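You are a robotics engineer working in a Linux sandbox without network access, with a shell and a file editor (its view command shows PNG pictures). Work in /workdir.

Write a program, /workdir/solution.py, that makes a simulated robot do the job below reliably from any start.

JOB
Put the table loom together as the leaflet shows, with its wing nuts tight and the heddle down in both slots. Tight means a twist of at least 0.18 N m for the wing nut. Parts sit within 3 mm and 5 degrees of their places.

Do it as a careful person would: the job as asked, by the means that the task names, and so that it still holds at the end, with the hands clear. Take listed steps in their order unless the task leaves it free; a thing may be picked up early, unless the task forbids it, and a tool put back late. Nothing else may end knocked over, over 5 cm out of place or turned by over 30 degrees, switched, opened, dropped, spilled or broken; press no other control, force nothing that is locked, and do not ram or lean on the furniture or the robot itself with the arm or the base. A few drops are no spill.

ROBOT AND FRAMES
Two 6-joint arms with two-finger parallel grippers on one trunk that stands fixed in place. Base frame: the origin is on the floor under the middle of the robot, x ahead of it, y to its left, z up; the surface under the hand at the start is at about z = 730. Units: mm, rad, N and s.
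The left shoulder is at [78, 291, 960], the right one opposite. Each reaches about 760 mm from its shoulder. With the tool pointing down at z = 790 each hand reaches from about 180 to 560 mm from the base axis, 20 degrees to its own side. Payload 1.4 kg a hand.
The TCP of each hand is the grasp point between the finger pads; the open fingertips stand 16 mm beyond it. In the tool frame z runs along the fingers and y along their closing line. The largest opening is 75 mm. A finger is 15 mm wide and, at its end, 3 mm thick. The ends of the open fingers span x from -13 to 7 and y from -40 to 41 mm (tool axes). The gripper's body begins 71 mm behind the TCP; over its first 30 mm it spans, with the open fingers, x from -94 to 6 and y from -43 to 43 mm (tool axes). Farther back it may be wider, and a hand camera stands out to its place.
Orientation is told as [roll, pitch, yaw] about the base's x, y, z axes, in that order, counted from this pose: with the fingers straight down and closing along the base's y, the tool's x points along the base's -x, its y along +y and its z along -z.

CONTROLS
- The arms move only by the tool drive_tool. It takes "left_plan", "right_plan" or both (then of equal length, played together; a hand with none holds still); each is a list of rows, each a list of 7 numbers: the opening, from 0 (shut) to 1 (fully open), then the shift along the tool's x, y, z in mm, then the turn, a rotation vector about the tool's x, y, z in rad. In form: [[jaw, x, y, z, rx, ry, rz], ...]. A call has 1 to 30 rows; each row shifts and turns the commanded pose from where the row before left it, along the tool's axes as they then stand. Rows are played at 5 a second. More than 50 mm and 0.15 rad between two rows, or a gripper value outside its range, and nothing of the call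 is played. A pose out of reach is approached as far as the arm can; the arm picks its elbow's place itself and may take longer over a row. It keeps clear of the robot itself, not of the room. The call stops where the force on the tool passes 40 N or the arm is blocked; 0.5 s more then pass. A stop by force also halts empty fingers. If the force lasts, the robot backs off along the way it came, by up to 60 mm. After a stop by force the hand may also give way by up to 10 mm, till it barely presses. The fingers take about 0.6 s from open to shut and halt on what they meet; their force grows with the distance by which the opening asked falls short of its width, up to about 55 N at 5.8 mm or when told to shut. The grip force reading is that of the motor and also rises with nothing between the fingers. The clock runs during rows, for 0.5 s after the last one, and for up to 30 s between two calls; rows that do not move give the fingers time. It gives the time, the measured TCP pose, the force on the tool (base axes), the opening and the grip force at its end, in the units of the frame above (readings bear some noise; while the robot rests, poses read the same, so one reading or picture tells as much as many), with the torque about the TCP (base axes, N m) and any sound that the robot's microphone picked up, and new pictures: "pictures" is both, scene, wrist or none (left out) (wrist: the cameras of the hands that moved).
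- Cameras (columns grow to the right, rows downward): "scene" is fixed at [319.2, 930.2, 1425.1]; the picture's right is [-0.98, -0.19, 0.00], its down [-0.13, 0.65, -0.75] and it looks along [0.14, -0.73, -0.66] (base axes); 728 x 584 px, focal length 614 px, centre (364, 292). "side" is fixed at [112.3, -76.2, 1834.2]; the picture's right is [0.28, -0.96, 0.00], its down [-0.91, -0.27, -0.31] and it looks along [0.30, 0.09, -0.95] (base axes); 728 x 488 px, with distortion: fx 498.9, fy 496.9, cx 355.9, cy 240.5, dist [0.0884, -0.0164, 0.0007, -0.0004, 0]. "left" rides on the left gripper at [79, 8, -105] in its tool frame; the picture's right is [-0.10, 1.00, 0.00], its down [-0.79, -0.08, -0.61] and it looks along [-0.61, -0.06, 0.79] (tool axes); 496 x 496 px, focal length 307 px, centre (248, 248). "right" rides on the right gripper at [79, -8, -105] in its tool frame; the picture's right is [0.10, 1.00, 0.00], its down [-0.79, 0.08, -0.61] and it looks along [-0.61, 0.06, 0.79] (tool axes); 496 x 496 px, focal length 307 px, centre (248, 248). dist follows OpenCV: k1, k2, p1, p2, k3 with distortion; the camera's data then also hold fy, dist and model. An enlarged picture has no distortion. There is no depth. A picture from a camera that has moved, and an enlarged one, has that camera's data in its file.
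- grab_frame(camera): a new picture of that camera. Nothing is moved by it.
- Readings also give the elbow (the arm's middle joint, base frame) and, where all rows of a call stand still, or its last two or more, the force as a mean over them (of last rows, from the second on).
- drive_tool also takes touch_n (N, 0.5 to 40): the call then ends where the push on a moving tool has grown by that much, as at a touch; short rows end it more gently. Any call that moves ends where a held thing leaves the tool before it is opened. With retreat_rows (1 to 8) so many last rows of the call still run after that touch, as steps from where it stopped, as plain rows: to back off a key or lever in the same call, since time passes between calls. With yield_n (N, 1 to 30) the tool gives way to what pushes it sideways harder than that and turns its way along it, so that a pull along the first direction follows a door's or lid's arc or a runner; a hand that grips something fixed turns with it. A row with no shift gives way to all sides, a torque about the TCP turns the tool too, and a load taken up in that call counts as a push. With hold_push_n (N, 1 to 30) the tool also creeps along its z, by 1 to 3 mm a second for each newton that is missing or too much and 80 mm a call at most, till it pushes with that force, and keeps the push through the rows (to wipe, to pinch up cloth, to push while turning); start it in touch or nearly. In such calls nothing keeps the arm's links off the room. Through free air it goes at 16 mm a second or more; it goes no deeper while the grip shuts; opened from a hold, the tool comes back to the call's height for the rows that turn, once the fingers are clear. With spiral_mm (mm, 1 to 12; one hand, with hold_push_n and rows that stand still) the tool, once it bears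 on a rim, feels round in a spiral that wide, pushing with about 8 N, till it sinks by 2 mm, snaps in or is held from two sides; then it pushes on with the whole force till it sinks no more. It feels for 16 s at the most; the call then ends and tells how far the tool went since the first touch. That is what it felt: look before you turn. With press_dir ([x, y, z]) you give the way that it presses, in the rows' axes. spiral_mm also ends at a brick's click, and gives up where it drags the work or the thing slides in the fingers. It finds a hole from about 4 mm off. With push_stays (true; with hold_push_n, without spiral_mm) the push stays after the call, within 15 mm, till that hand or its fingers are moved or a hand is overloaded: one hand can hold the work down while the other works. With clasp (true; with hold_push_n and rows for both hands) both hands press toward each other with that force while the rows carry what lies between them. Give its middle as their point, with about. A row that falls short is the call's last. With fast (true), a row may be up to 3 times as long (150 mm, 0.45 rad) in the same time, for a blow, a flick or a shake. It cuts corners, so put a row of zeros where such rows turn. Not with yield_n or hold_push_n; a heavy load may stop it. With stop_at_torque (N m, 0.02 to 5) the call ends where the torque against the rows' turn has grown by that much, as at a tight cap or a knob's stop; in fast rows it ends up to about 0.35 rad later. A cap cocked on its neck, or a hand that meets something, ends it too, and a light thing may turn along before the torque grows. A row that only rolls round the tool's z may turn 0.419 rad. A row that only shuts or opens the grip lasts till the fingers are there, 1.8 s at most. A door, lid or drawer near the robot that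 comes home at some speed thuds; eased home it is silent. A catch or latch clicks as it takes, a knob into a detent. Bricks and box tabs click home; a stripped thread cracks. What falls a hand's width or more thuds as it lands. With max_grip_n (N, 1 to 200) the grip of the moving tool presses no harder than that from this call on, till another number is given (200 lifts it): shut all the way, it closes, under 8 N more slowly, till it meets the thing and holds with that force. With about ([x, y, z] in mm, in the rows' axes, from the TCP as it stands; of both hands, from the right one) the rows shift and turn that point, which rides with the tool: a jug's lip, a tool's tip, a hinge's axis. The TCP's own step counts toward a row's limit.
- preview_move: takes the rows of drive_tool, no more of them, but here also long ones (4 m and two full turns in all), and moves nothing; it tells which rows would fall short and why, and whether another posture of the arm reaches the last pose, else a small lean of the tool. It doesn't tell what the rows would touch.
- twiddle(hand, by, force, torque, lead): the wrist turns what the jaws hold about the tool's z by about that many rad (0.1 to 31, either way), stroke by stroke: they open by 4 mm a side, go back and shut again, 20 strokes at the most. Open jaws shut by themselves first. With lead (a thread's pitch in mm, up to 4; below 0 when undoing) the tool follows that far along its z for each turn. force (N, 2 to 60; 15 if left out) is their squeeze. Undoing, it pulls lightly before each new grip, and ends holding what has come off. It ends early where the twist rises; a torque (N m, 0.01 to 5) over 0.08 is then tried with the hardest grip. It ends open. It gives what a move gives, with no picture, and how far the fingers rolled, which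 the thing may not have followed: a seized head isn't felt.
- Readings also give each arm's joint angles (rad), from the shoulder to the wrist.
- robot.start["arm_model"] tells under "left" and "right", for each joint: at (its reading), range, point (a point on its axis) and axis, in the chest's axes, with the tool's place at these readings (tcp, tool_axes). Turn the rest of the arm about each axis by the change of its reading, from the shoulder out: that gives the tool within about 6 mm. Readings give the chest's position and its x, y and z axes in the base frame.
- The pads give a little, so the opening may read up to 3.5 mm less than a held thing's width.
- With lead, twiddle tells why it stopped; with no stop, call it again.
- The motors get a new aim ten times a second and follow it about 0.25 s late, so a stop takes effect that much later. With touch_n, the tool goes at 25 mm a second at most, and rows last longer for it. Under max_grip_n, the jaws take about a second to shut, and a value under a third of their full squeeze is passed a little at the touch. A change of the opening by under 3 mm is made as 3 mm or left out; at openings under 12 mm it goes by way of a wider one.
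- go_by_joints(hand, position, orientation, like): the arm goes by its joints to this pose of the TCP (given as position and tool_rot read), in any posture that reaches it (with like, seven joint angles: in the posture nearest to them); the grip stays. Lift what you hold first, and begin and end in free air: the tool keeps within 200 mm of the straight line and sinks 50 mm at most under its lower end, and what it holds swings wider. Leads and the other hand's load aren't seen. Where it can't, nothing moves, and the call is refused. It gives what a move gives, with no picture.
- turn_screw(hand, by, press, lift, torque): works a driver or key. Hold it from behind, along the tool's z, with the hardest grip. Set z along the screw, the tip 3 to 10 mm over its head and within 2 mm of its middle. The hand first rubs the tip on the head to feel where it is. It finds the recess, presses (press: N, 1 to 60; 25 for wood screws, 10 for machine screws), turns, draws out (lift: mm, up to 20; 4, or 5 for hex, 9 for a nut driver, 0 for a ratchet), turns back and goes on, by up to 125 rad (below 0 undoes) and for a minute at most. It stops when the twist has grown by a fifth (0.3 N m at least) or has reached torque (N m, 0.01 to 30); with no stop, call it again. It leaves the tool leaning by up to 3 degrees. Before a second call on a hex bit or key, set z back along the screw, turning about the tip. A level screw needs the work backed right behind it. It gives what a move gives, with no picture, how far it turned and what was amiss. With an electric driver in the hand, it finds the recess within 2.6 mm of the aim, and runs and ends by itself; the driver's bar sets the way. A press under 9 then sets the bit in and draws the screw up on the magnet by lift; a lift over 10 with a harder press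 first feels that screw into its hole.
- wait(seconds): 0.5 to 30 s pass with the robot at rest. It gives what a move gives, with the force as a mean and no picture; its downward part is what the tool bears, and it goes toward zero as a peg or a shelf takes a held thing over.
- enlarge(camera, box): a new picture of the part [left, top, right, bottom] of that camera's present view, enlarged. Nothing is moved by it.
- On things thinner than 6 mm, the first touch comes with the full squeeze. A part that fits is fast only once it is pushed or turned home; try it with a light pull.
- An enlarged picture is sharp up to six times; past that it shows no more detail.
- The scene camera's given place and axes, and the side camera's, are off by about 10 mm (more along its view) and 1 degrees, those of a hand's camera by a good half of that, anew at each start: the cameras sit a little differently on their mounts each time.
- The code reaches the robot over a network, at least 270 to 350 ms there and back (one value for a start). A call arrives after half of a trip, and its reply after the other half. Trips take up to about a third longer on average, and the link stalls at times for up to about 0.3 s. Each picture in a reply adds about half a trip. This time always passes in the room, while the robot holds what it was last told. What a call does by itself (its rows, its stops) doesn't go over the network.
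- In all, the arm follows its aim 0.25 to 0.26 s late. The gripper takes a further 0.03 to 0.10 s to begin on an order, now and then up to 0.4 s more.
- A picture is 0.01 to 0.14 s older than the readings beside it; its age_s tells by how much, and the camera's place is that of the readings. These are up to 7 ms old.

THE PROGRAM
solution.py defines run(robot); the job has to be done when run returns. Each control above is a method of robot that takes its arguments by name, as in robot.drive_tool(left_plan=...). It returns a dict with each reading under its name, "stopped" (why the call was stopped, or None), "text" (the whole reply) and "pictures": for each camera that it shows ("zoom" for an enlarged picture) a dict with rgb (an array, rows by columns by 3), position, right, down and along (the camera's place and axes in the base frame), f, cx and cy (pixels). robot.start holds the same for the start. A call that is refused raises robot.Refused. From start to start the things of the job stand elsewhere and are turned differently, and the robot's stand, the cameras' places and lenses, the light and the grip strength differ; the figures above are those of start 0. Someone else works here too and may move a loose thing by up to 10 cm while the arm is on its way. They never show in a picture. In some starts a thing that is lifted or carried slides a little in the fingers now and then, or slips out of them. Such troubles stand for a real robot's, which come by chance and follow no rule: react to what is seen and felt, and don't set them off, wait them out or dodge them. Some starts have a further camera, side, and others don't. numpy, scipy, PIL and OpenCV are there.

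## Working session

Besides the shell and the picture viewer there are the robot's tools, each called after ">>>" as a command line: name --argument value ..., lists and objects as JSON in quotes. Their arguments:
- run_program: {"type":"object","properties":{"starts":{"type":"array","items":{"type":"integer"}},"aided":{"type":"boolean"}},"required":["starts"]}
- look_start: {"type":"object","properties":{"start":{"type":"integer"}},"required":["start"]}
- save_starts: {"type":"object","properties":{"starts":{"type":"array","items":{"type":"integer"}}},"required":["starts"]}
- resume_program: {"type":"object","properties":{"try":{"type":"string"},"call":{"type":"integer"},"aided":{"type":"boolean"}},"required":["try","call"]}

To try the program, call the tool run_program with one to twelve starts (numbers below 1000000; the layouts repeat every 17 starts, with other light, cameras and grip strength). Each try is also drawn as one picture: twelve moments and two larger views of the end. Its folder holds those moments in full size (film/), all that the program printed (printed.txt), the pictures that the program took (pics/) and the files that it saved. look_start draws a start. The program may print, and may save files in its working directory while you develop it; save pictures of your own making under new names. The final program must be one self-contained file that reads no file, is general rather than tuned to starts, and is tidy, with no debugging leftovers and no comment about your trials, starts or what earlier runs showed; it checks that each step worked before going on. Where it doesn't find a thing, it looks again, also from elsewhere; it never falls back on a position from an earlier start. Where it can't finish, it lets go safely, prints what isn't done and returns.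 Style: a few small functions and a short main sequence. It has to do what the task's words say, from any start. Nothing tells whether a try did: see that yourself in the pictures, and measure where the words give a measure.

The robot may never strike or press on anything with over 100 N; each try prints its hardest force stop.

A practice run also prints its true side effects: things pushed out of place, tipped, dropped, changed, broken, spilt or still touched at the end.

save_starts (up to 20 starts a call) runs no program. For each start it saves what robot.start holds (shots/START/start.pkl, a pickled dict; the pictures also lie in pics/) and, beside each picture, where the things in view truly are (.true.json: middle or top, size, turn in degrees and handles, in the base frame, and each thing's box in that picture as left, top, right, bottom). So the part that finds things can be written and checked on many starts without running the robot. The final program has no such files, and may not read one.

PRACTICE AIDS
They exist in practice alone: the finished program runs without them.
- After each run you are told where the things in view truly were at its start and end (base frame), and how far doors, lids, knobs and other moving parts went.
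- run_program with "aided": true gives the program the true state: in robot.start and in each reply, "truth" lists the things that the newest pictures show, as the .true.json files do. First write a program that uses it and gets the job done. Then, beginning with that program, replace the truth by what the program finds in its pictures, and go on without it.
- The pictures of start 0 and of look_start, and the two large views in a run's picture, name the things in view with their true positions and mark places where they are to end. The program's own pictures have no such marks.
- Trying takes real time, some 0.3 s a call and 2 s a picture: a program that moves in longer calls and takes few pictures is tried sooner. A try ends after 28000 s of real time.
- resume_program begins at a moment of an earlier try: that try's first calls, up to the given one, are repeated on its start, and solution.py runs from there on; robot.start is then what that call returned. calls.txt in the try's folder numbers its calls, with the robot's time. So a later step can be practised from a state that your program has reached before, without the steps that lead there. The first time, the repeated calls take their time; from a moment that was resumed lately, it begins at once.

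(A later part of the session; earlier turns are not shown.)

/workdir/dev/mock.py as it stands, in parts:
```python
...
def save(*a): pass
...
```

```bash
cd /workdir && python - <<'E'
import glob,re,os
from PIL import Image, ImageDraw
rows=[]
for s in range(1848,1860):
    fs=sorted(glob.glob(f'runs/055_start{s}/pics/*.png'),key=lambda f:int(os.path.basename(f).split('_')[0]))
    print(s,[os.path.basename(f) for f in fs[-8:]])
ims=[]
for s in range(1848,1860):
    im=Image.open(sorted(glob.glob(f'runs/055_start{s}/film/*'))[-1]).convert('RGB')
    ImageDraw.Draw(im).text((5,5),str(s),fill='yellow')
    ims.append(im)
M=Image.new('RGB',(640*3,400*4))
for k,i in enumerate(ims): M.paste(i,((k%3)*640,(k//3)*400))
M.save('tmp/end055.png')
E
```

```text
1848 ['1035_zoom.png', '1037_left.png', '1038_zoom.png', '1040_left.png', '1041_zoom.png', '1043_left.png', '1044_zoom.png', '1049_zoom.png']
1849 ['1002_zoom.png', '1004_left.png', '1005_zoom.png', '1007_left.png', '1008_zoom.png', '1010_left.png', '1011_zoom.png', '1016_zoom.png']
1850 ['859_zoom.png', '861_left.png', '862_zoom.png', '864_left.png', '865_zoom.png', '868_left.png', '869_zoom.png', '874_zoom.png']
1851 ['833_zoom.png', '835_left.png', '836_zoom.png', '838_left.png', '839_zoom.png', '841_left.png', '842_zoom.png', '847_zoom.png']
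1852 ['919_zoom.png', '921_left.png', '922_zoom.png', '925_left.png', '926_zoom.png', '928_left.png', '929_zoom.png', '934_zoom.png']
1853 ['953_zoom.png', '955_left.png', '956_zoom.png', '958_left.png', '959_zoom.png', '961_left.png', '962_zoom.png', '967_zoom.png']
1854 ['917_zoom.png', '919_left.png', '920_zoom.png', '922_left.png', '923_zoom.png', '925_left.png', '926_zoom.png', '932_zoom.png']
1855 ['1108_zoom.png', '1110_left.png', '1111_zoom.png', '1113_left.png', '1114_zoom.png', '1116_left.png', '1117_zoom.png', '1122_zoom.png']
1856 ['1116_zoom.png', '1118_left.png', '1119_zoom.png', '1121_left.png', '1122_zoom.png', '1124_left.png', '1125_zoom.png', '1130_zoom.png']
1857 ['980_zoom.png', '982_left.png', '983_zoom.png', '985_left.png', '986_zoom.png', '988_left.png', '989_zoom.png', '994_zoom.png']
1858 ['926_zoom.png', '928_left.png', '929_zoom.png', '931_left.png', '932_zoom.png', '934_left.png', '935_zoom.png', '940_zoom.png']
1859 ['904_zoom.png', '906_right.png', '907_zoom.png', '909_right.png', '910_zoom.png', '912_right.png', '913_zoom.png', '918_zoom.png']
```

View /workdir/tmp/end055.png

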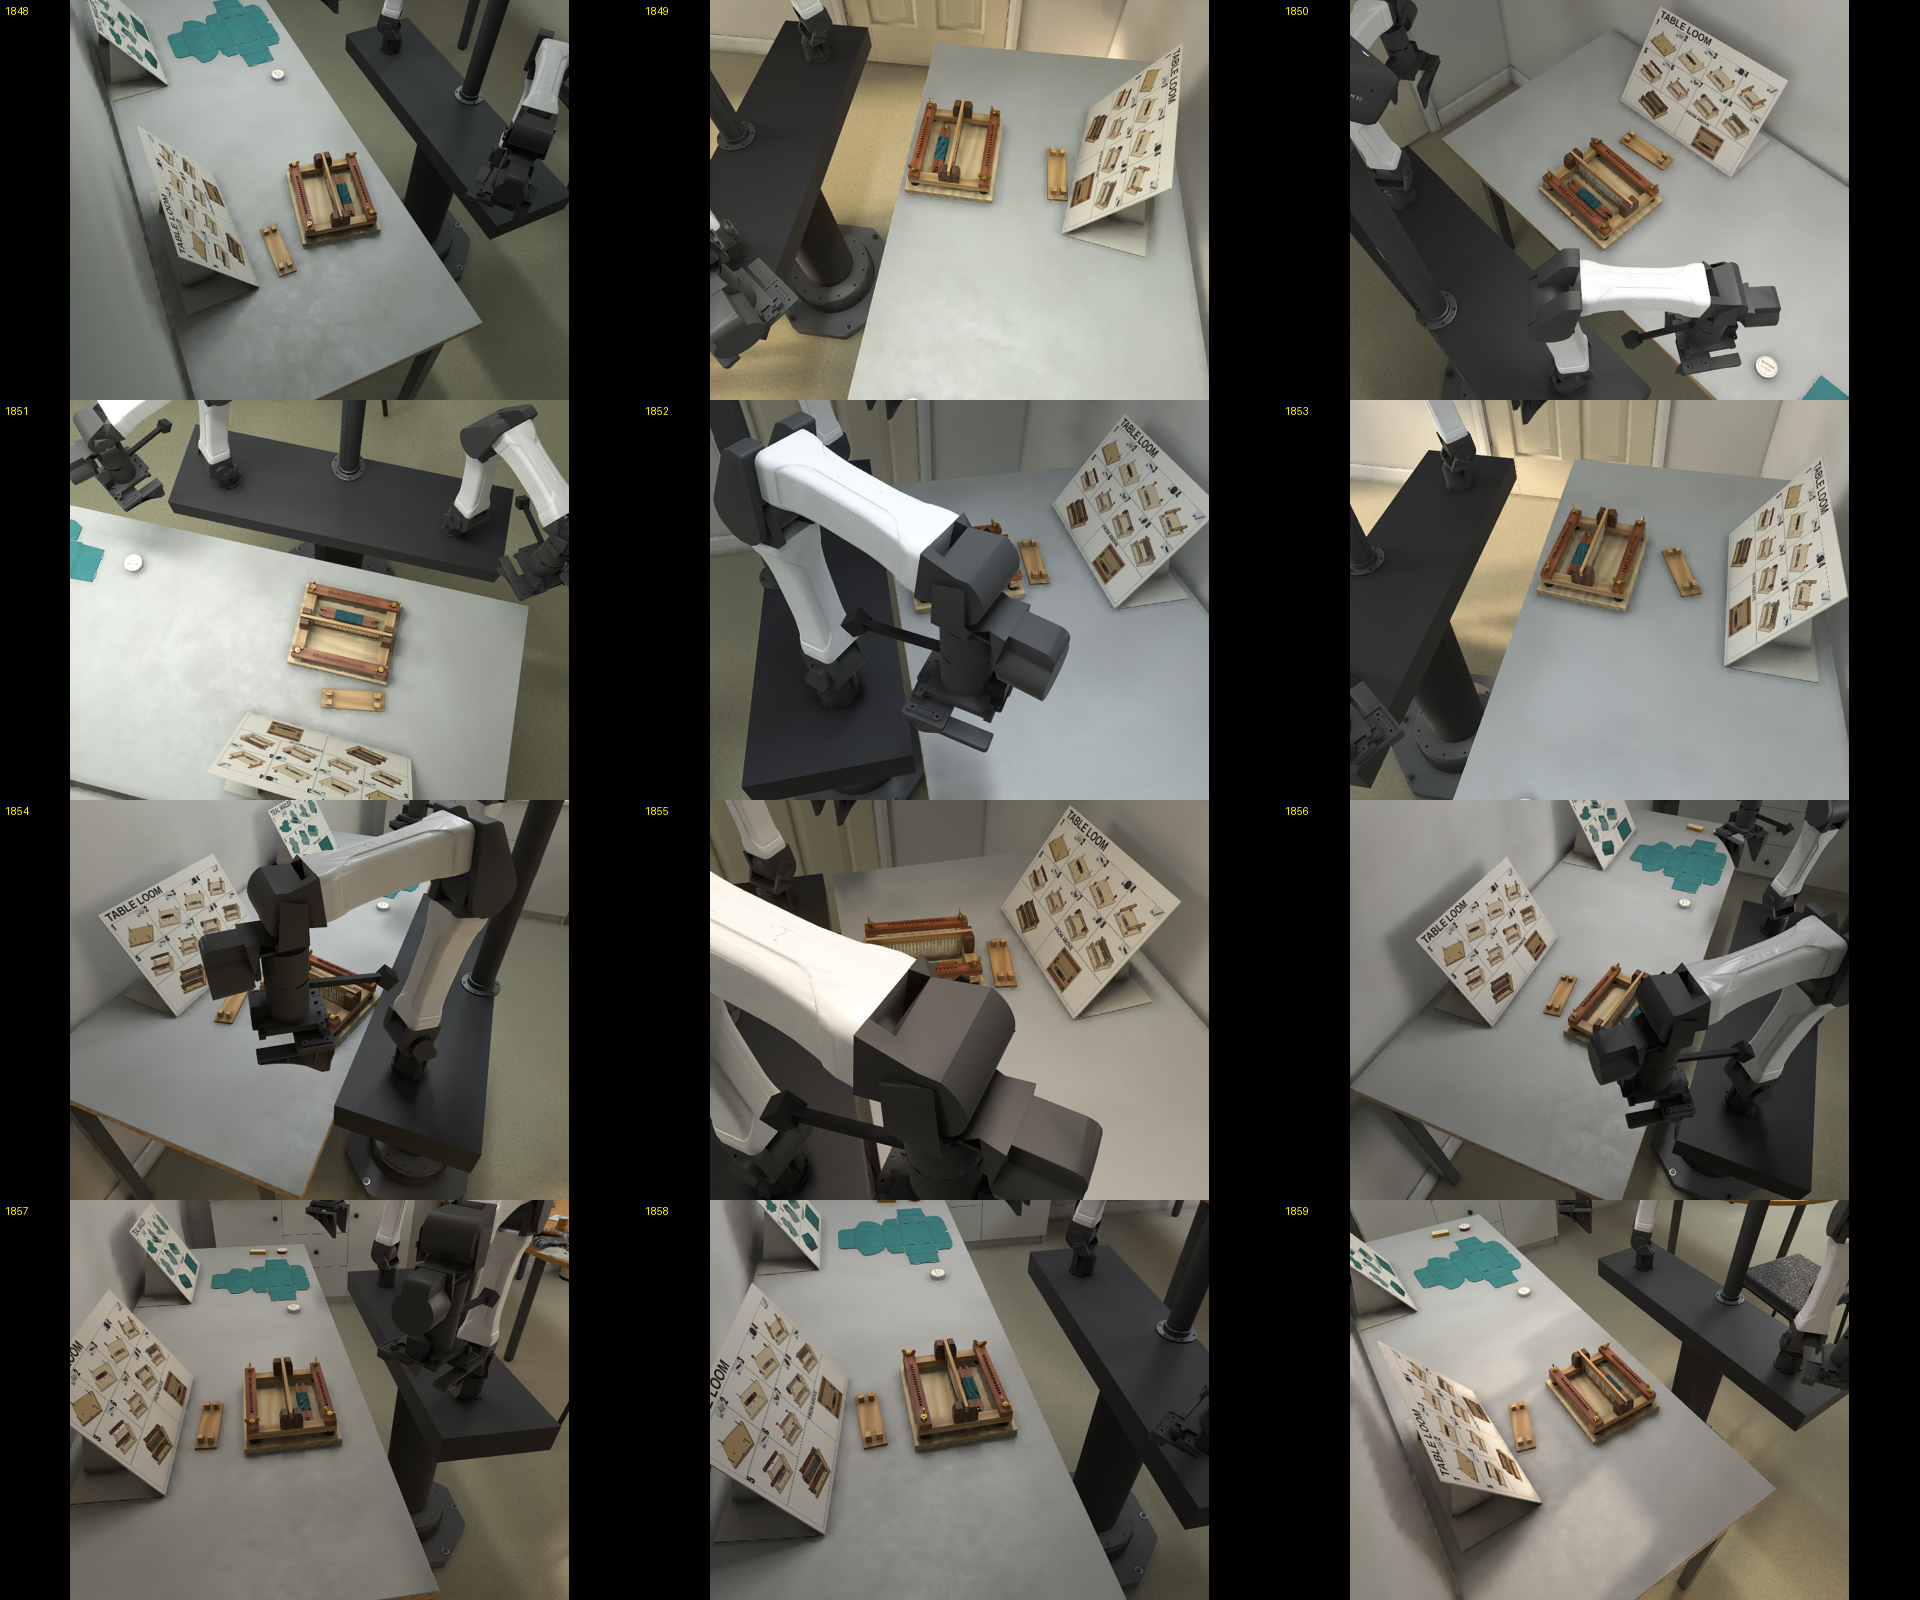

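```bash
cd /workdir && python - <<'E'
import glob,re,os
from PIL import Image, ImageDraw
ims=[]
for s in (1852,1854,1855,1856):
    fs=sorted(glob.glob(f'runs/055_start{s}/pics/*.png'),key=lambda f:int(os.path.basename(f).split('_')[0]))
    sel=[f for f in fs if 'zoom' not in f][-3:]+[fs[-1]]
    for f in sel:
        im=Image.open(f).convert('RGB'); im.thumbnail((480,480))
        ImageDraw.Draw(im).text((5,5),str(s)+' '+os.path.basename(f),fill='yellow')
        ims.append(im)
M=Image.new('RGB',(480*4,480*4))
for k,i in enumerate(ims): M.paste(i,((k%4)*480,(k//4)*480))
M.save('tmp/end055b.png')
E
```

```text
(no output)
```

View /workdir/tmp/end055b.png

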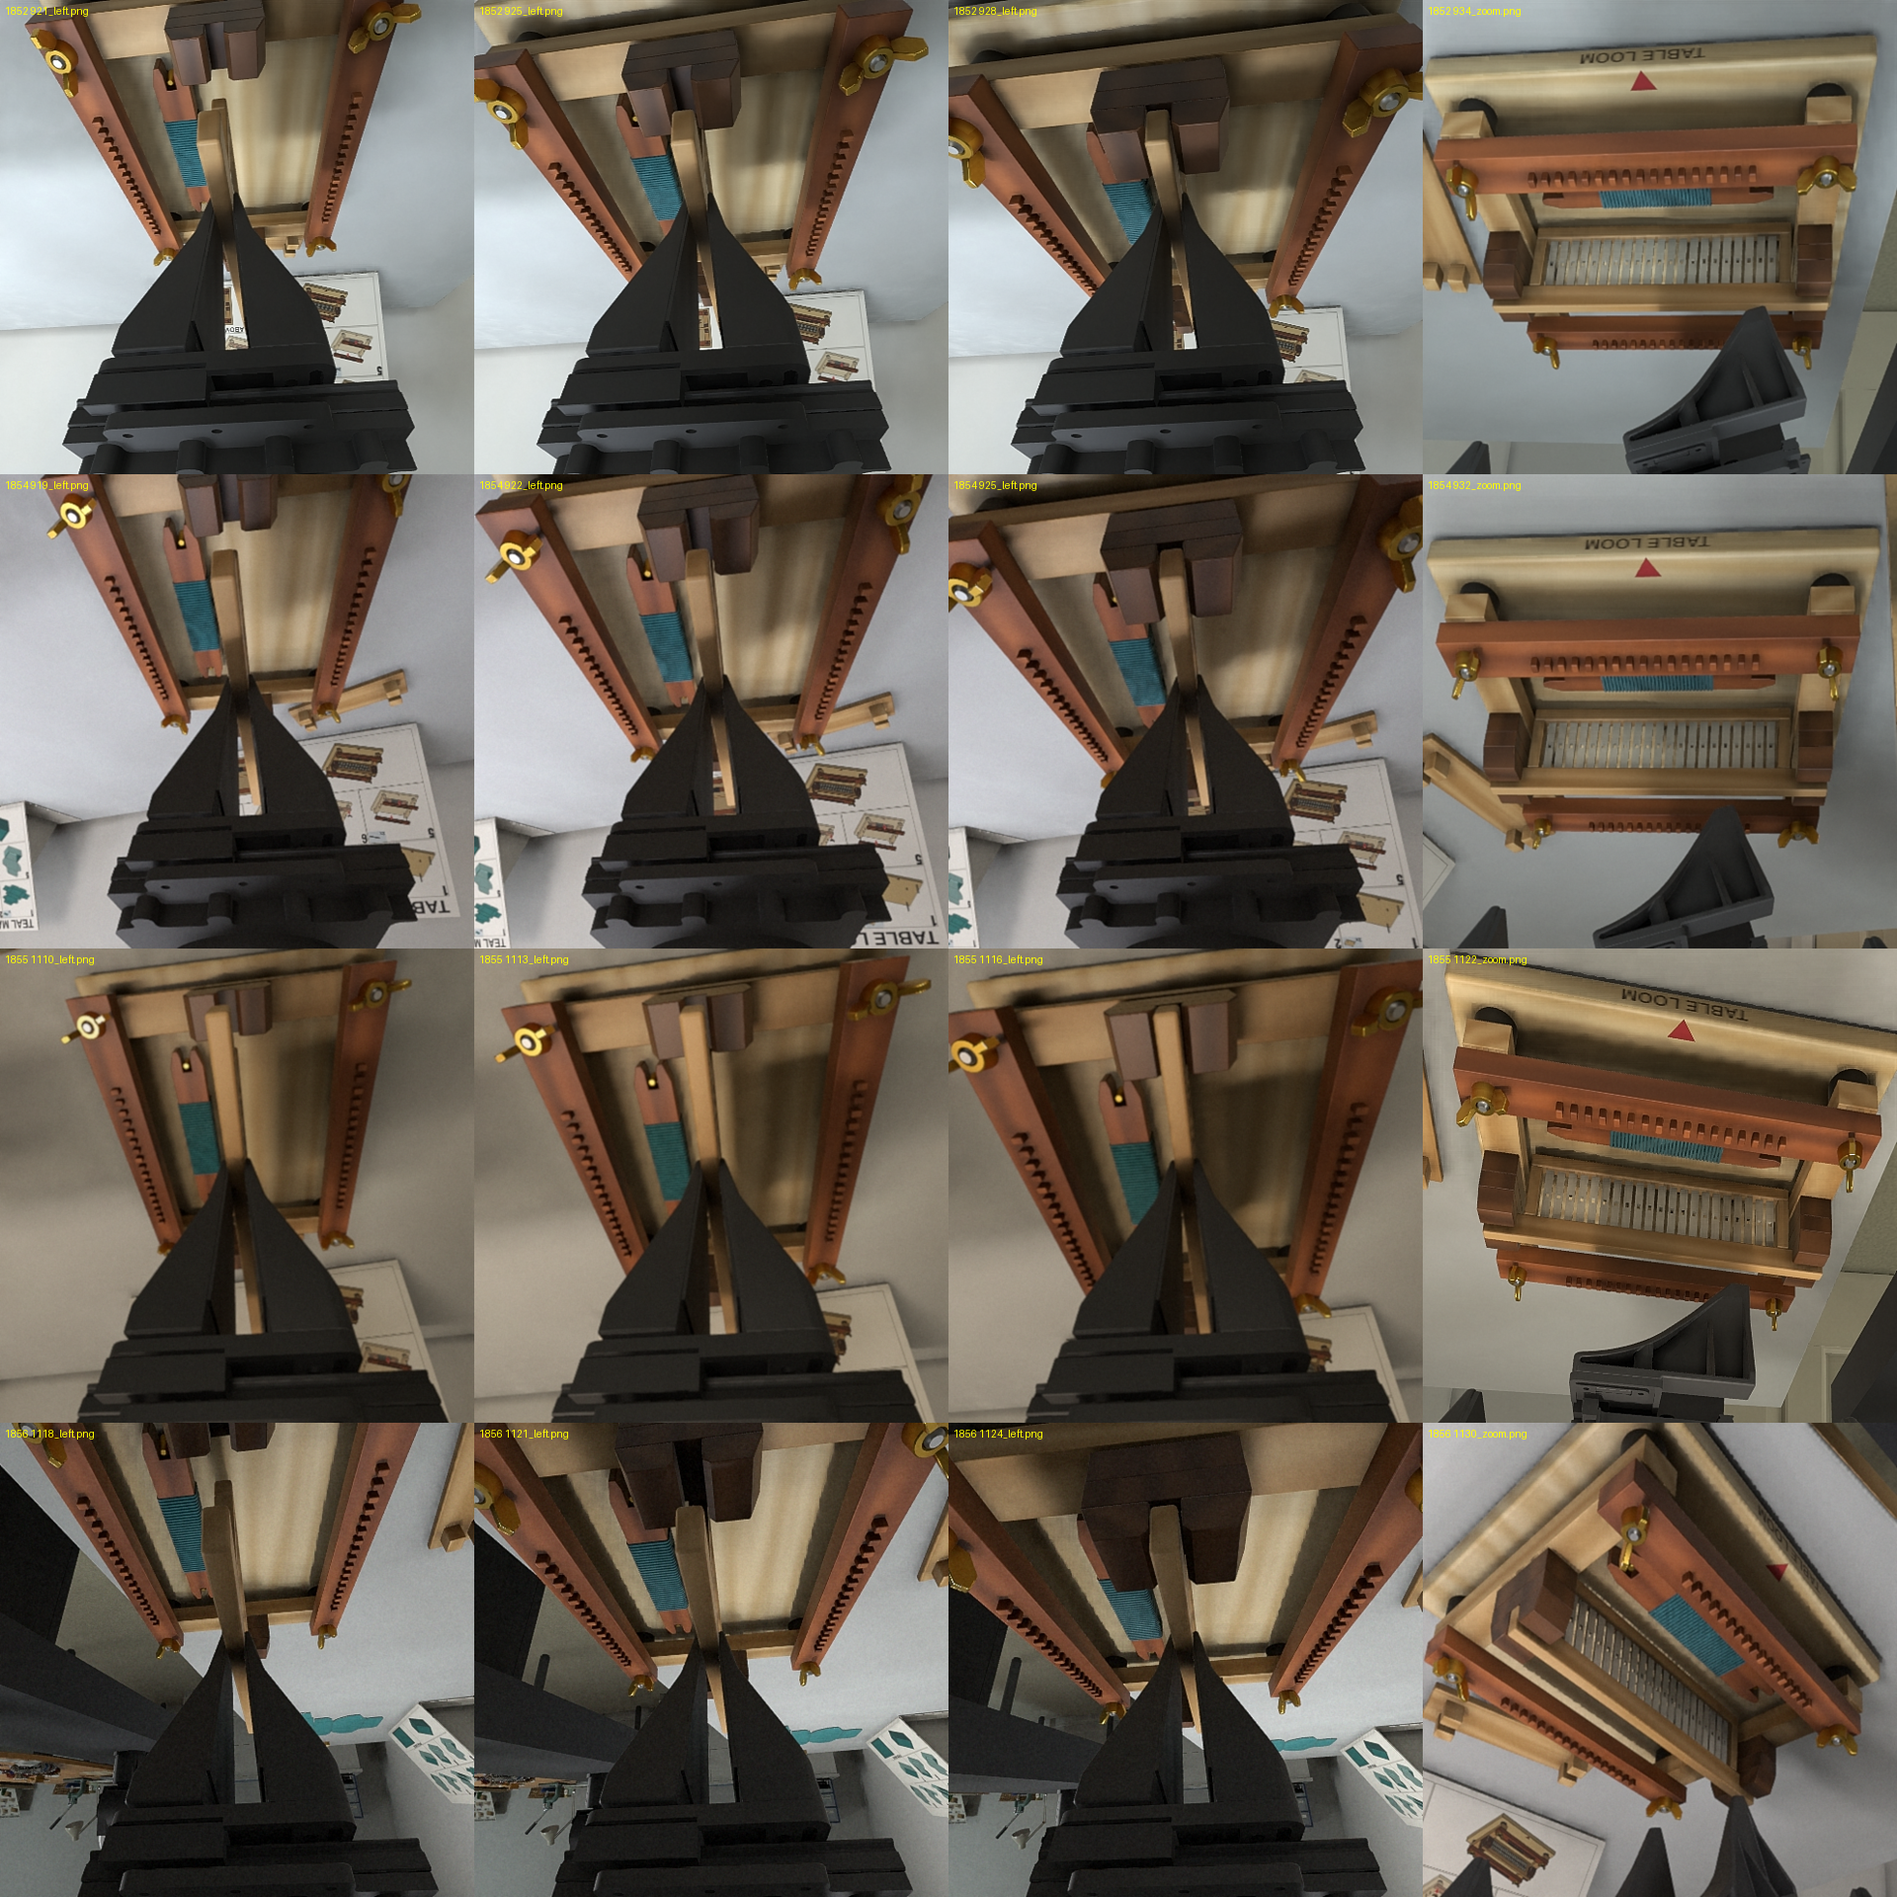

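>>> run_program --starts '[1860,1861,1862,1863,1864]'

```text
start 1860: the program ran to its end; ended at 2187 s after 785 calls; force stops 0; side effects: none; picture: runs/056_start1860/film.png
truly, at the start (base frame, mm): loom bed middle [386.0, 69.0, 770.0], turned -92.0 degrees; frame riser middle [233.0, -81.0, 737.0], turned 20.0 degrees; frame riser middle [241.0, -342.0, 737.0], turned 165.0 degrees; frame riser middle [345.0, -237.0, 737.0], turned -68.0 degrees; frame riser middle [456.0, -203.0, 737.0], turned -109.0 degrees; side rail middle [399.0, 327.0, 746.0], turned 81.0 degrees; side rail middle [379.0, 262.0, 746.0], turned -95.0 degrees; warp beam middle [385.0, 478.0, 741.0], turned -169.0 degrees; warp beam middle [562.0, 331.0, 741.0], turned -82.0 degrees; heddle block middle [379.0, -125.0, 751.0], turned -103.0 degrees; heddle block middle [519.0, -189.0, 751.0], turned -172.0 degrees; rigid heddle middle [543.0, 63.0, 772.0], turned -89.0 degrees; wound shuttle middle [490.0, -324.0, 739.0], turned -130.0 degrees; wing nut middle [612.0, -72.0, 739.0], turned 139.0 degrees; wing nut middle [281.0, -209.0, 739.0], turned -47.0 degrees; wing nut middle [596.0, -183.0, 739.0], turned 62.0 degrees
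truly, at the end (base frame, mm): loom bed middle [384.0, 71.0, 770.0], turned -92.0 degrees; frame riser middle [473.0, 173.0, 757.0], turned -52.0 degrees; frame riser middle [303.0, 180.0, 757.0], turned 25.0 degrees; frame riser middle [294.0, -30.0, 757.0], turned -31.0 degrees; frame riser middle [465.0, -37.0, 757.0], turned 31.0 degrees; side rail middle [379.0, -33.0, 780.0], turned 88.0 degrees; side rail middle [388.0, 177.0, 780.0], turned -92.0 degrees; warp beam middle [469.0, 69.0, 793.0], turned 88.0 degrees; warp beam middle [299.0, 75.0, 793.0], turned 88.0 degrees; heddle block middle [388.0, 177.0, 803.0], turned -92.0 degrees; heddle block middle [380.0, -33.0, 803.0], turned 88.0 degrees; rigid heddle middle [384.0, 72.0, 794.0], turned -92.0 degrees; wound shuttle middle [345.0, 74.0, 759.0], turned -92.0 degrees; wing nut middle [473.0, 173.0, 807.0], turned -48.0 degrees; wing nut middle [295.0, -30.0, 807.0], turned 0.0 degrees; wing nut middle [303.0, 180.0, 807.0], turned 15.0 degrees
The loom is put together.

start 1861: the program ran to its end; ended at 2501 s after 892 calls; force stops 0; side effects: none; picture: runs/056_start1861/film.png
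truly, at the start (base frame, mm): loom bed middle [346.0, 69.0, 770.0], turned -83.0 degrees; frame riser middle [338.0, -195.0, 737.0], turned -126.0 degrees; frame riser middle [614.0, -227.0, 737.0], turned 21.0 degrees; frame riser middle [246.0, -337.0, 737.0], turned -163.0 degrees; frame riser middle [291.0, -373.0, 737.0], turned -18.0 degrees; side rail middle [477.0, 387.0, 746.0], turned -79.0 degrees; side rail middle [468.0, 488.0, 746.0], turned -69.0 degrees; warp beam middle [322.0, 260.0, 741.0], turned -3.0 degrees; warp beam middle [360.0, 320.0, 741.0], turned -2.0 degrees; heddle block middle [697.0, -129.0, 751.0], turned 39.0 degrees; heddle block middle [400.0, -393.0, 751.0], turned -26.0 degrees; rigid heddle middle [539.0, 127.0, 772.0], turned -76.0 degrees; wound shuttle middle [396.0, -113.0, 739.0], turned -6.0 degrees; wing nut middle [562.0, -168.0, 739.0], turned -170.0 degrees; wing nut middle [518.0, -92.0, 739.0], turned 152.0 degrees; wing nut middle [263.0, -145.0, 739.0], turned -102.0 degrees
truly, at the end (base frame, mm): loom bed middle [343.0, 67.0, 770.0], turned -85.0 degrees; frame riser middle [437.0, -30.0, 757.0], turned -3.0 degrees; frame riser middle [419.0, 180.0, 757.0], turned 76.0 degrees; frame riser middle [249.0, 165.0, 757.0], turned -160.0 degrees; frame riser middle [267.0, -45.0, 757.0], turned -11.0 degrees; side rail middle [353.0, -38.0, 780.0], turned -85.0 degrees; side rail middle [335.0, 172.0, 780.0], turned -85.0 degrees; warp beam middle [259.0, 60.0, 793.0], turned -85.0 degrees; warp beam middle [428.0, 74.0, 793.0], turned -85.0 degrees; heddle block middle [334.0, 172.0, 803.0], turned -85.0 degrees; heddle block middle [353.0, -38.0, 803.0], turned -85.0 degrees; rigid heddle middle [343.0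, 69.0, 794.0], turned -85.0 degrees; wound shuttle middle [305.0, 64.0, 759.0], turned 95.0 degrees; wing nut middle [419.0, 179.0, 807.0], turned -61.0 degrees; wing nut middle [249.0, 164.0, 807.0], turned 114.0 degrees; wing nut middle [437.0, -30.0, 807.0], turned 74.0 degrees
The loom is put together.

start 1862: the program ran to its end; ended at 2858 s after 1004 calls; force stops 0; side effects: none; picture: runs/056_start1862/film.png
truly, at the start (base frame, mm): loom bed middle [453.0, 116.0, 770.0], turned 108.0 degrees; frame riser middle [387.0, -123.0, 737.0], turned -178.0 degrees; frame riser middle [723.0, -122.0, 737.0], turned -105.0 degrees; frame riser middle [422.0, -313.0, 737.0], turned -93.0 degrees; frame riser middle [463.0, -203.0, 737.0], turned 38.0 degrees; side rail middle [476.0, 440.0, 746.0], turned -86.0 degrees; side rail middle [474.0, 520.0, 746.0], turned -78.0 degrees; warp beam middle [479.0, 332.0, 741.0], turned 0.0 degrees; warp beam middle [553.0, 391.0, 741.0], turned 0.0 degrees; heddle block middle [372.0, -177.0, 751.0], turned 13.0 degrees; heddle block middle [536.0, -133.0, 751.0], turned -5.0 degrees; rigid heddle middle [673.0, 199.0, 772.0], turned -74.0 degrees; wound shuttle middle [638.0, -32.0, 739.0], turned 91.0 degrees; wing nut middle [503.0, -194.0, 739.0], turned 91.0 degrees; wing nut middle [478.0, -346.0, 739.0], turned 43.0 degrees; wing nut middle [478.0, -102.0, 739.0], turned -134.0 degrees
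truly, at the end (base frame, mm): loom bed middle [439.0, 117.0, 770.0], turned 106.0 degrees; frame riser middle [491.0, 242.0, 757.0], turned -105.0 degrees; frame riser middle [550.0, 40.0, 757.0], turned 72.0 degrees; frame riser middle [387.0, -7.0, 757.0], turned -134.0 degrees; frame riser middle [328.0, 194.0, 757.0], turned 95.0 degrees; side rail middle [410.0, 218.0, 780.0], turned -74.0 degrees; side rail middle [469.0, 16.0, 780.0], turned -74.0 degrees; warp beam middle [358.0, 93.0, 793.0], turned -74.0 degrees; warp beam middle [520.0, 141.0, 793.0], turned -74.0 degrees; heddle block middle [409.0, 218.0, 803.0], turned 107.0 degrees; heddle block middle [469.0, 16.0, 803.0], turned -73.0 degrees; rigid heddle middle [439.0, 117.0, 794.0], turned -73.0 degrees; wound shuttle middle [477.0, 128.0, 759.0], turned 106.0 degrees; wing nut middle [550.0, 40.0, 807.0], turned -76.0 degrees; wing nut middle [387.0, -8.0, 807.0], turned -9.0 degrees; wing nut middle [328.0, 194.0, 807.0], turned -155.0 degrees
Looking again: the hand does not get at the shuttle.
Looking again: the nut is not where it should be.
The loom is put together.

start 1863: the program ran to its end; ended at 2364 s after 842 calls; force stops 0; side effects: none; picture: runs/056_start1863/film.png
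truly, at the start (base frame, mm): loom bed middle [420.0, 125.0, 770.0], turned -90.0 degrees; frame riser middle [509.0, -255.0, 737.0], turned 110.0 degrees; frame riser middle [313.0, -268.0, 737.0], turned 156.0 degrees; frame riser middle [266.0, 68.0, 737.0], turned -72.0 degrees; frame riser middle [455.0, -280.0, 737.0], turned -87.0 degrees; side rail middle [405.0, 431.0, 746.0], turned -89.0 degrees; side rail middle [378.0, 486.0, 746.0], turned -92.0 degrees; warp beam middle [409.0, 310.0, 741.0], turned -169.0 degrees; warp beam middle [384.0, 383.0, 741.0], turned 3.0 degrees; heddle block middle [662.0, -15.0, 751.0], turned 159.0 degrees; heddle block middle [306.0, -105.0, 751.0], turned -9.0 degrees; rigid heddle middle [583.0, 121.0, 772.0], turned -91.0 degrees; wound shuttle middle [578.0, -149.0, 739.0], turned -76.0 degrees; wing nut middle [258.0, 163.0, 739.0], turned -18.0 degrees; wing nut middle [668.0, 208.0, 739.0], turned -92.0 degrees; wing nut middle [385.0, -190.0, 739.0], turned 109.0 degrees
truly, at the end (base frame, mm): loom bed middle [419.0, 126.0, 770.0], turned -90.0 degrees; frame riser middle [334.0, 21.0, 757.0], turned 129.0 degrees; frame riser middle [335.0, 231.0, 757.0], turned 155.0 degrees; frame riser middle [505.0, 231.0, 757.0], turned 82.0 degrees; frame riser middle [505.0, 21.0, 757.0], turned -44.0 degrees; side rail middle [420.0, 21.0, 780.0], turned -90.0 degrees; side rail middle [420.0, 231.0, 780.0], turned -90.0 degrees; warp beam middle [335.0, 126.0, 793.0], turned 90.0 degrees; warp beam middle [504.0, 126.0, 793.0], turned -90.0 degrees; heddle block middle [420.0, 22.0, 803.0], turned -90.0 degrees; heddle block middle [419.0, 231.0, 803.0], turned 90.0 degrees; rigid heddle middle [419.0,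 125.0, 794.0], turned -90.0 degrees; wound shuttle middle [381.0, 127.0, 759.0], turned 90.0 degrees; wing nut middle [504.0, 21.0, 807.0], turned -58.0 degrees; wing nut middle [335.0, 231.0, 807.0], turned -67.0 degrees; wing nut middle [334.0, 21.0, 807.0], turned -11.0 degrees
The loom is put together.

start 1864: the program ran to its end; ended at 2257 s after 811 calls; force stops 0; side effects: none; picture: runs/056_start1864/film.png
truly, at the start (base frame, mm): loom bed middle [453.0, -14.0, 770.0], turned 87.0 degrees; frame riser middle [476.0, -215.0, 737.0], turned -10.0 degrees; frame riser middle [445.0, -287.0, 737.0], turned 101.0 degrees; frame riser middle [345.0, -224.0, 737.0], turned 104.0 degrees; frame riser middle [363.0, -425.0, 737.0], turned 11.0 degrees; side rail middle [408.0, 297.0, 746.0], turned -82.0 degrees; side rail middle [640.0, 315.0, 746.0], turned -92.0 degrees; warp beam middle [475.0, 155.0, 741.0], turned -2.0 degrees; warp beam middle [472.0, 219.0, 741.0], turned -4.0 degrees; heddle block middle [604.0, -97.0, 751.0], turned 5.0 degrees; heddle block middle [451.0, -357.0, 751.0], turned -171.0 degrees; rigid heddle middle [659.0, 39.0, 772.0], turned -94.0 degrees; wound shuttle middle [642.0, -253.0, 739.0], turned -164.0 degrees; wing nut middle [301.0, -305.0, 739.0], turned 19.0 degrees; wing nut middle [394.0, -226.0, 739.0], turned 91.0 degrees; wing nut middle [386.0, -274.0, 739.0], turned -90.0 degrees
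truly, at the end (base frame, mm): loom bed middle [453.0, -14.0, 770.0], turned 86.0 degrees; frame riser middle [376.0, 96.0, 757.0], turned 143.0 degrees; frame riser middle [531.0, -125.0, 757.0], turned 122.0 degrees; frame riser middle [546.0, 85.0, 757.0], turned 146.0 degrees; frame riser middle [362.0, -113.0, 757.0], turned 27.0 degrees; side rail middle [460.0, 91.0, 780.0], turned -94.0 degrees; side rail middle [446.0, -119.0, 780.0], turned -94.0 degrees; warp beam middle [369.0, -8.0, 793.0], turned -94.0 degrees; warp beam middle [538.0, -19.0, 793.0], turned -94.0 degrees; heddle block middle [460.0, 91.0, 803.0], turned 86.0 degrees; heddle block middle [445.0, -119.0, 803.0], turned 86.0 degrees; rigid heddle middle [453.0, -14.0, 794.0], turned -94.0 degrees; wound shuttle middle [492.0, -17.0, 759.0], turned -93.0 degrees; wing nut middle [376.0, 96.0, 807.0], turned 103.0 degrees; wing nut middle [531.0, -125.0, 807.0], turned -78.0 degrees; wing nut middle [362.0, -113.0, 807.0], turned 154.0 degrees
The loom is put together.
```

```bash
cd /workdir && python - <<'E'
import glob,re,os
from PIL import Image, ImageDraw
ims=[]
for s in range(1860,1865):
    fs=sorted(glob.glob(f'runs/056_start{s}/pics/*.png'),key=lambda f:int(os.path.basename(f).split('_')[0]))
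    sel=[sorted(glob.glob(f'runs/056_start{s}/film/*'))[-1],[f for f in fs if 'zoom' not in f][-3],fs[-1]]
    for f in sel:
        im=Image.open(f).convert('RGB'); im.thumbnail((600,400))
        ImageDraw.Draw(im).text((5,5),str(s)+' '+os.path.basename(f),fill='yellow')
        ims.append(im)
M=Image.new('RGB',(600+400*2,400*5))
for k,i in enumerate(ims): M.paste(i,([0,600,1000][k%3],(k//3)*400))
M.save('tmp/end056.png')
E
cmp solution.py tmp/final_b.py && echo same; grep -n "not in the hand\|not where it should" solution.py; grep -n -i "twiddle" runs/056_start1860/calls.txt | tail -5 | cut -c1-300
```

```text
same
967:    def lose(self, part, why="is not where it should be"):
1427:        raise Trouble(f"the {plan.part.kind} is not in the hand")
```

View /workdir/tmp/end056.png

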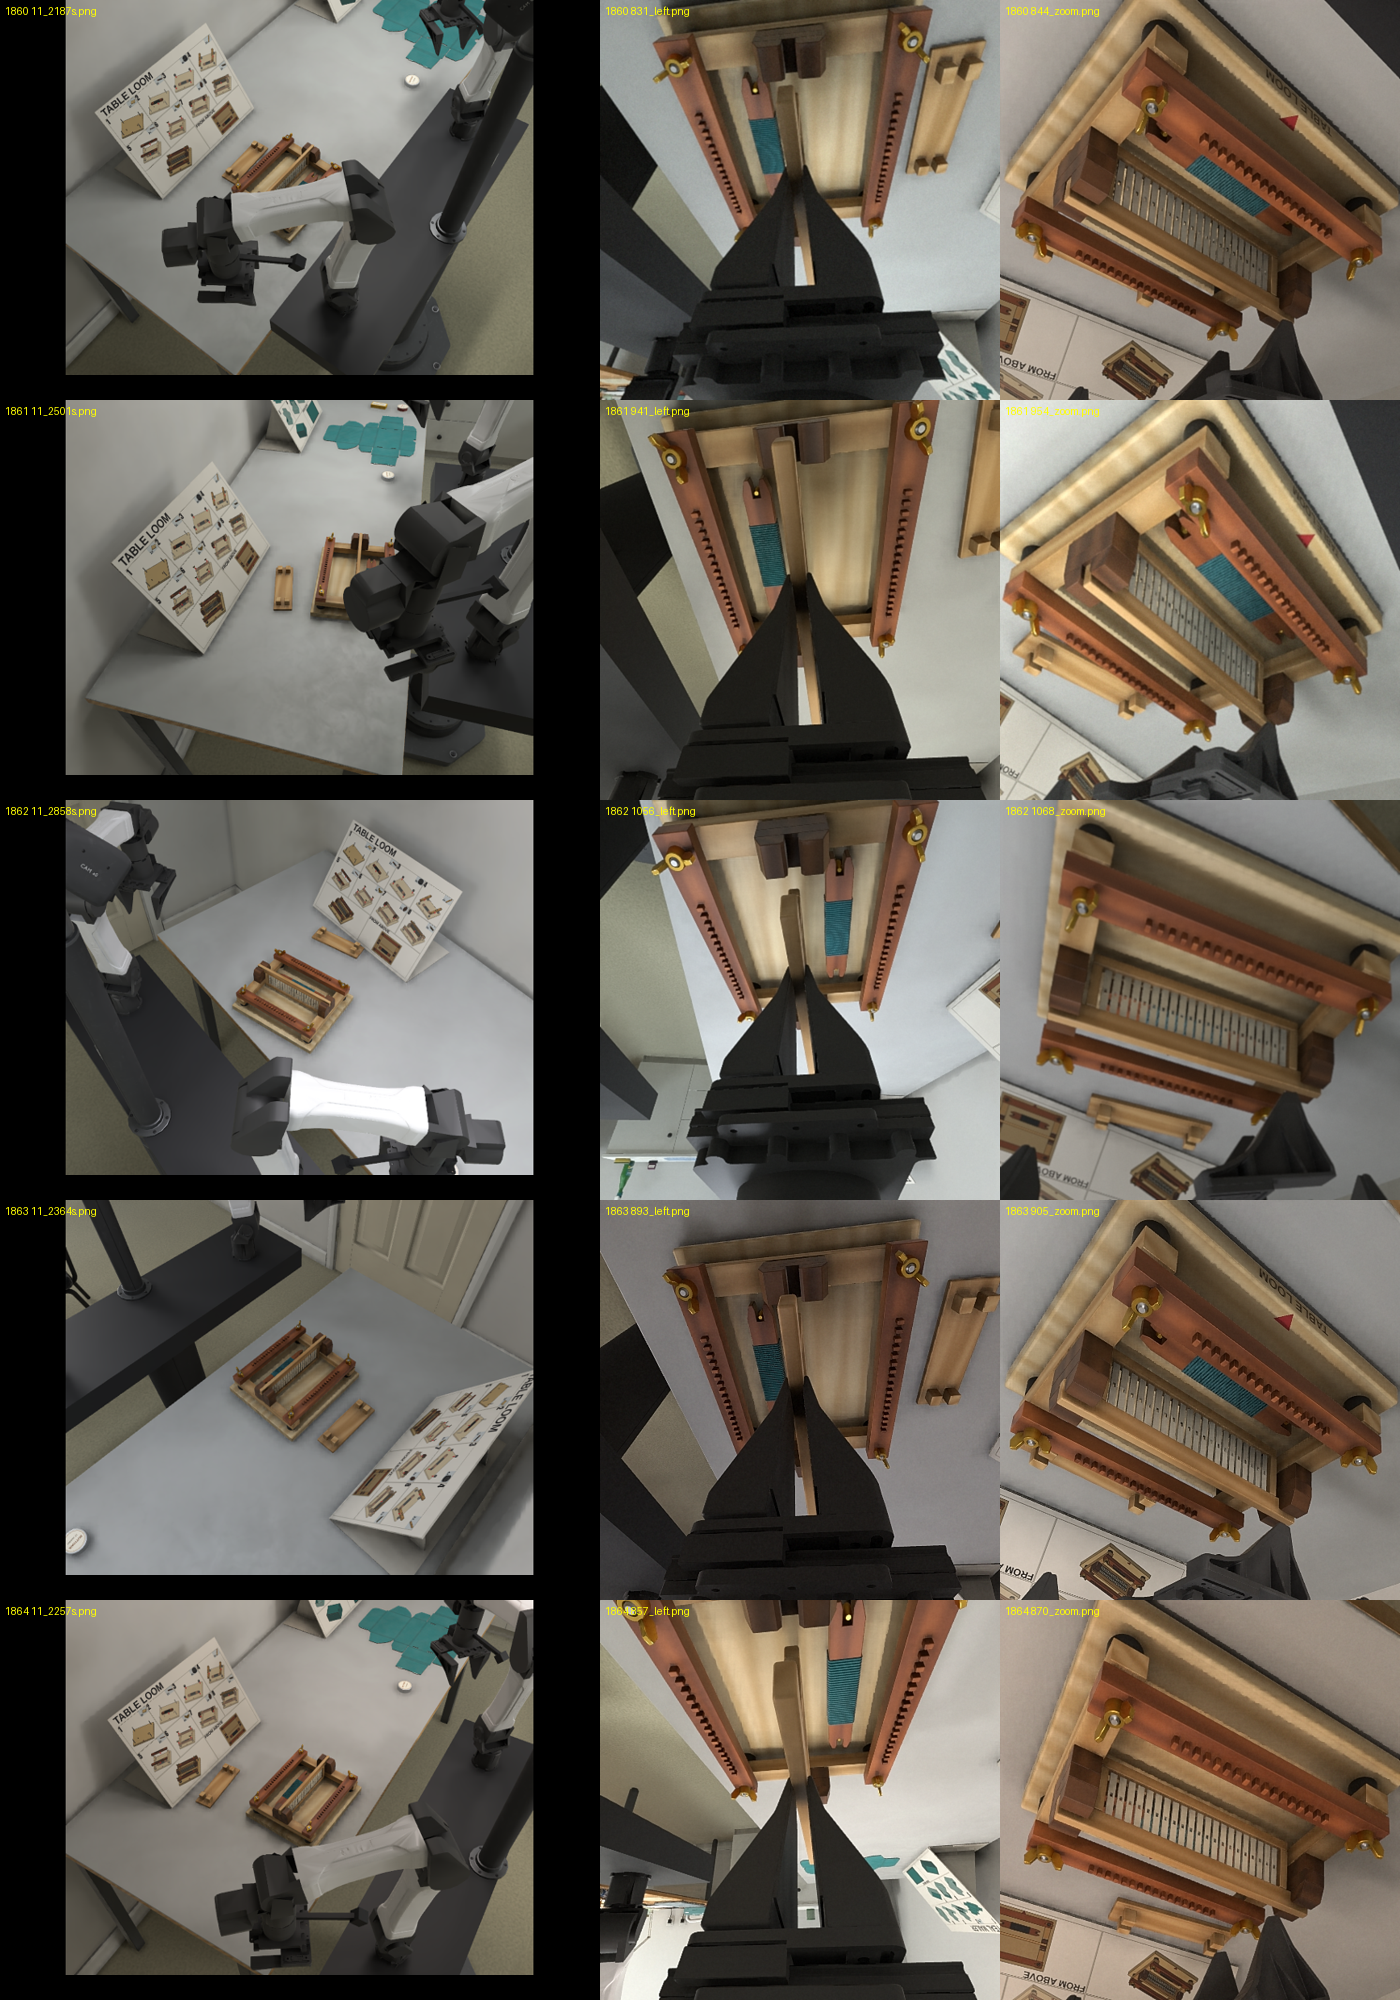

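```bash
cd /workdir && sed -n 1385,1450p solution.py; head -5 runs/055_start1859/calls.txt | cut -c1-250; ls runs/055_start1859/film runs/055_start1856/film
```

```text
def reach_for(bench, plan):
    """Brings the open fingers down around the part, correcting by sight."""
    arm, part, grasp = plan.arm, plan.part, plan.grasp
    aim = lag = hover(bench, plan)
    level = max(part.pose[2, 3], plan.source[2, 3] - 3)
    for _ in range(4):
        stroke(arm, frame(aim) @ raised(part.pose @ grasp.pose, grasp.depth), grasp.depth)
        short = (arm.pose() - part.pose @ grasp.pose)[2, 3] - 1.5  # the table may stop the fingertips early
        part.pose = raised(part.pose, np.clip(short, 0, max(0, level + 6 - part.pose[2, 3])) * (part.kind != "heddle"))
        inspect(bench, arm, part)
        miss = (part.pose @ grasp.pose - arm.pose())[:3, 3]
        if norm(miss[:2]) < 1.8 + part.shape.radius / 50 and abs(miss[2]) < 3:
            return
        aim = np.clip(aim + 0.8 * (arm.miss() - aim), lag - (8, 8, max(2, lag[2])), lag + (8, 8, 15))
    if norm(miss) > 6:
        raise Trouble(f"the hand does not get at the {part.kind}")


def pick(bench, plan):
    """Takes the part and lifts it."""
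    arm, part, grasp = plan.arm, plan.part, plan.grasp
    count_move(part)
    reach_for(bench, plan)
    if grasp.dip > 1:
        arm.jaw = (grasp.width + 4) / 75
        arm.move(raised(arm.pose(arm.goal), -grasp.dip - 3), step=3)
    miss = untwist(inv(arm.pose()) @ part.pose @ grasp.pose)
    plan.gripped = plan.held = twist(miss * (1, 0, 1, 0, 1, 0)) @ inv(grasp.pose)
    arm.grip(0, 200 if grasp.settled is grasp or part.shape.radius > 60 else 10)
    if arm.gap < grasp.least:
        let_go(bench, arm, grasp.opening)
        raise Trouble(f"the fingers have missed the {part.kind}")
    bench.carried, part.on_stand = plan, False
    arm.move(reachable(arm, raised(part.pose @ grasp.pose, 35)), step=6)
    arm.grip(0)
    settle(plan)


def settle(plan):
    """Tells by the finger gap whether the carried part is still there, and whether it lies flat on the pads."""
    if plan.arm.gap < 1.5:
        raise Trouble(f"the {plan.part.kind} is not in the hand")
    if plan.arm.gap < plan.grasp.settled.width + 0.3 and plan.grasp is not plan.grasp.settled:
        plan.gripped = plan.held = plan.gripped @ plan.grasp.pose @ inv(plan.grasp.settled.pose)
        plan.grasp = plan.grasp.settled


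def see_held(plan):
    """Measures the carried part in the hand, where it may have slid. Gives the views."""
    settle(plan)
    arm, kind, shape = plan.arm, plan.part.kind, plan.part.shape
    views = [look(arm)]
    tool = views[0].tool
    pivot = tool @ inv(PINCH)
    if shape.radius < 60:
        views.append(look(arm, tool @ plan.held, shape.radius + 25))
    else:
        pivot[:3, :3] = (tool @ plan.gripped)[:3, :3]
    spread, span = (3, 0.7, 2, 0.015, 0.04, 0.015), (5 if shape.radius < 60 else 12, 1, 4, 0, 0.06, 0)
    if kind == "nut":  # it may turn between the pads
        spread, span = spread[:5] + (0.25,), span[:5] + (0.4,)
    elif kind == "heddle":  # seen edge-on, it shows only how it lies across the hand
        spread, span = (0.1, 0.7, 0.1, 0.003, 0.001, 0.015), (0, 1, 0, 0, 0, 0)
    plan.held = inv(tool) @ search(views, shape, tool @ plan.gripped, spread, span, pivot)[0]
    return views
1 6.8 s drive_tool
2 8.6 s drive_tool
3 14.9 s drive_tool
4 17.8 s drive_tool
5 18.2 s grab_frame
runs/055_start1856/film:
00_0s.png
01_57s.png
02_168s.png
03_285s.png
04_445s.png
05_683s.png
06_1056s.png
07_1309s.png
08_1618s.png
09_1991s.png
10_2601s.png
11_3061s.png

runs/055_start1859/film:
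00_0s.png
01_55s.png
02_110s.png
03_225s.png
04_360s.png
05_560s.png
06_868s.png
07_1074s.png
08_1331s.png
09_1653s.png
10_2041s.png
11_2395s.png
```

View /workdir/runs/055_start1859/film.png

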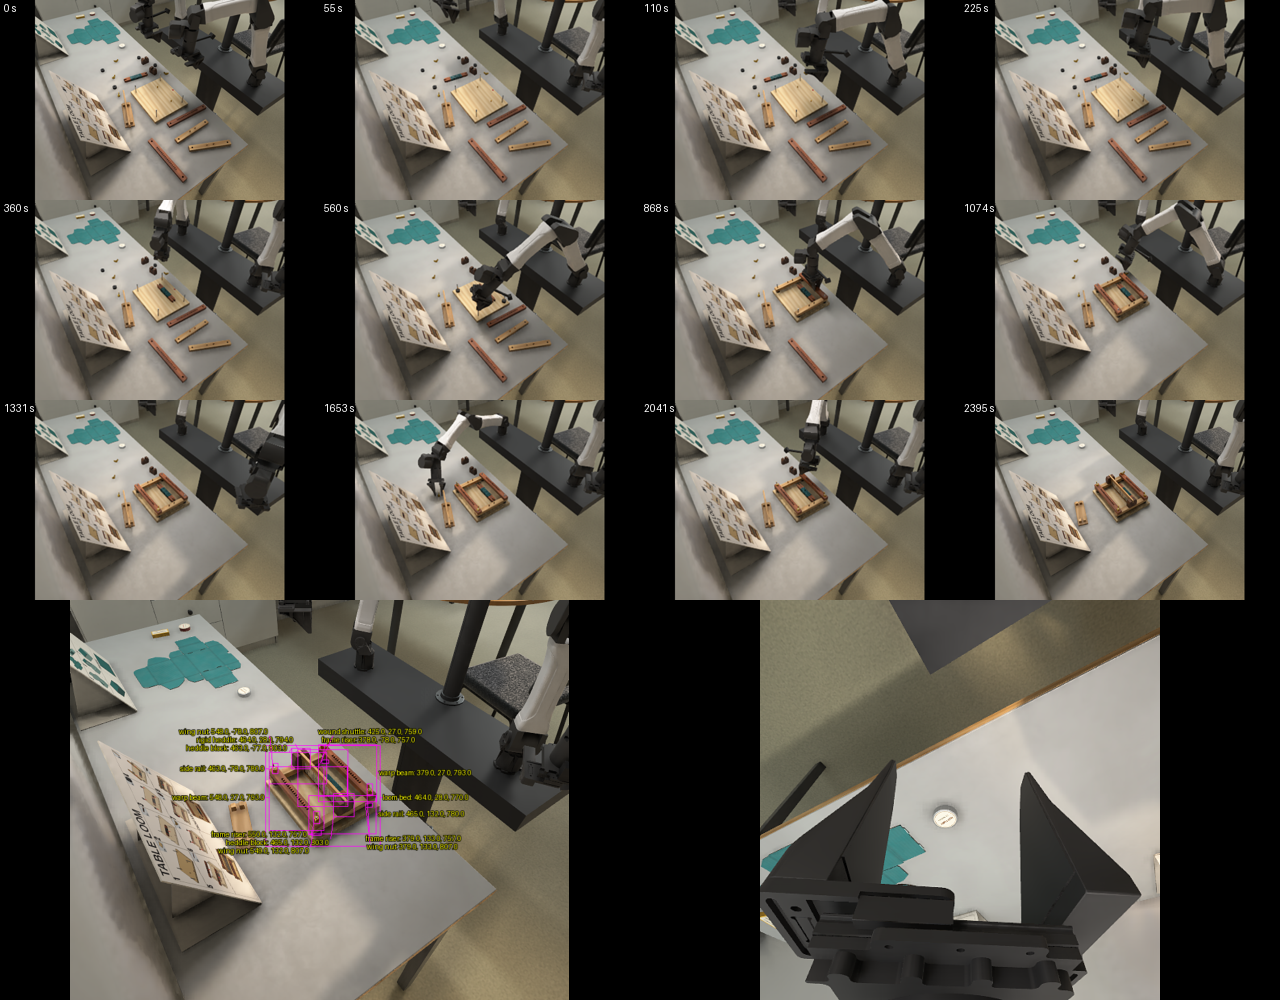

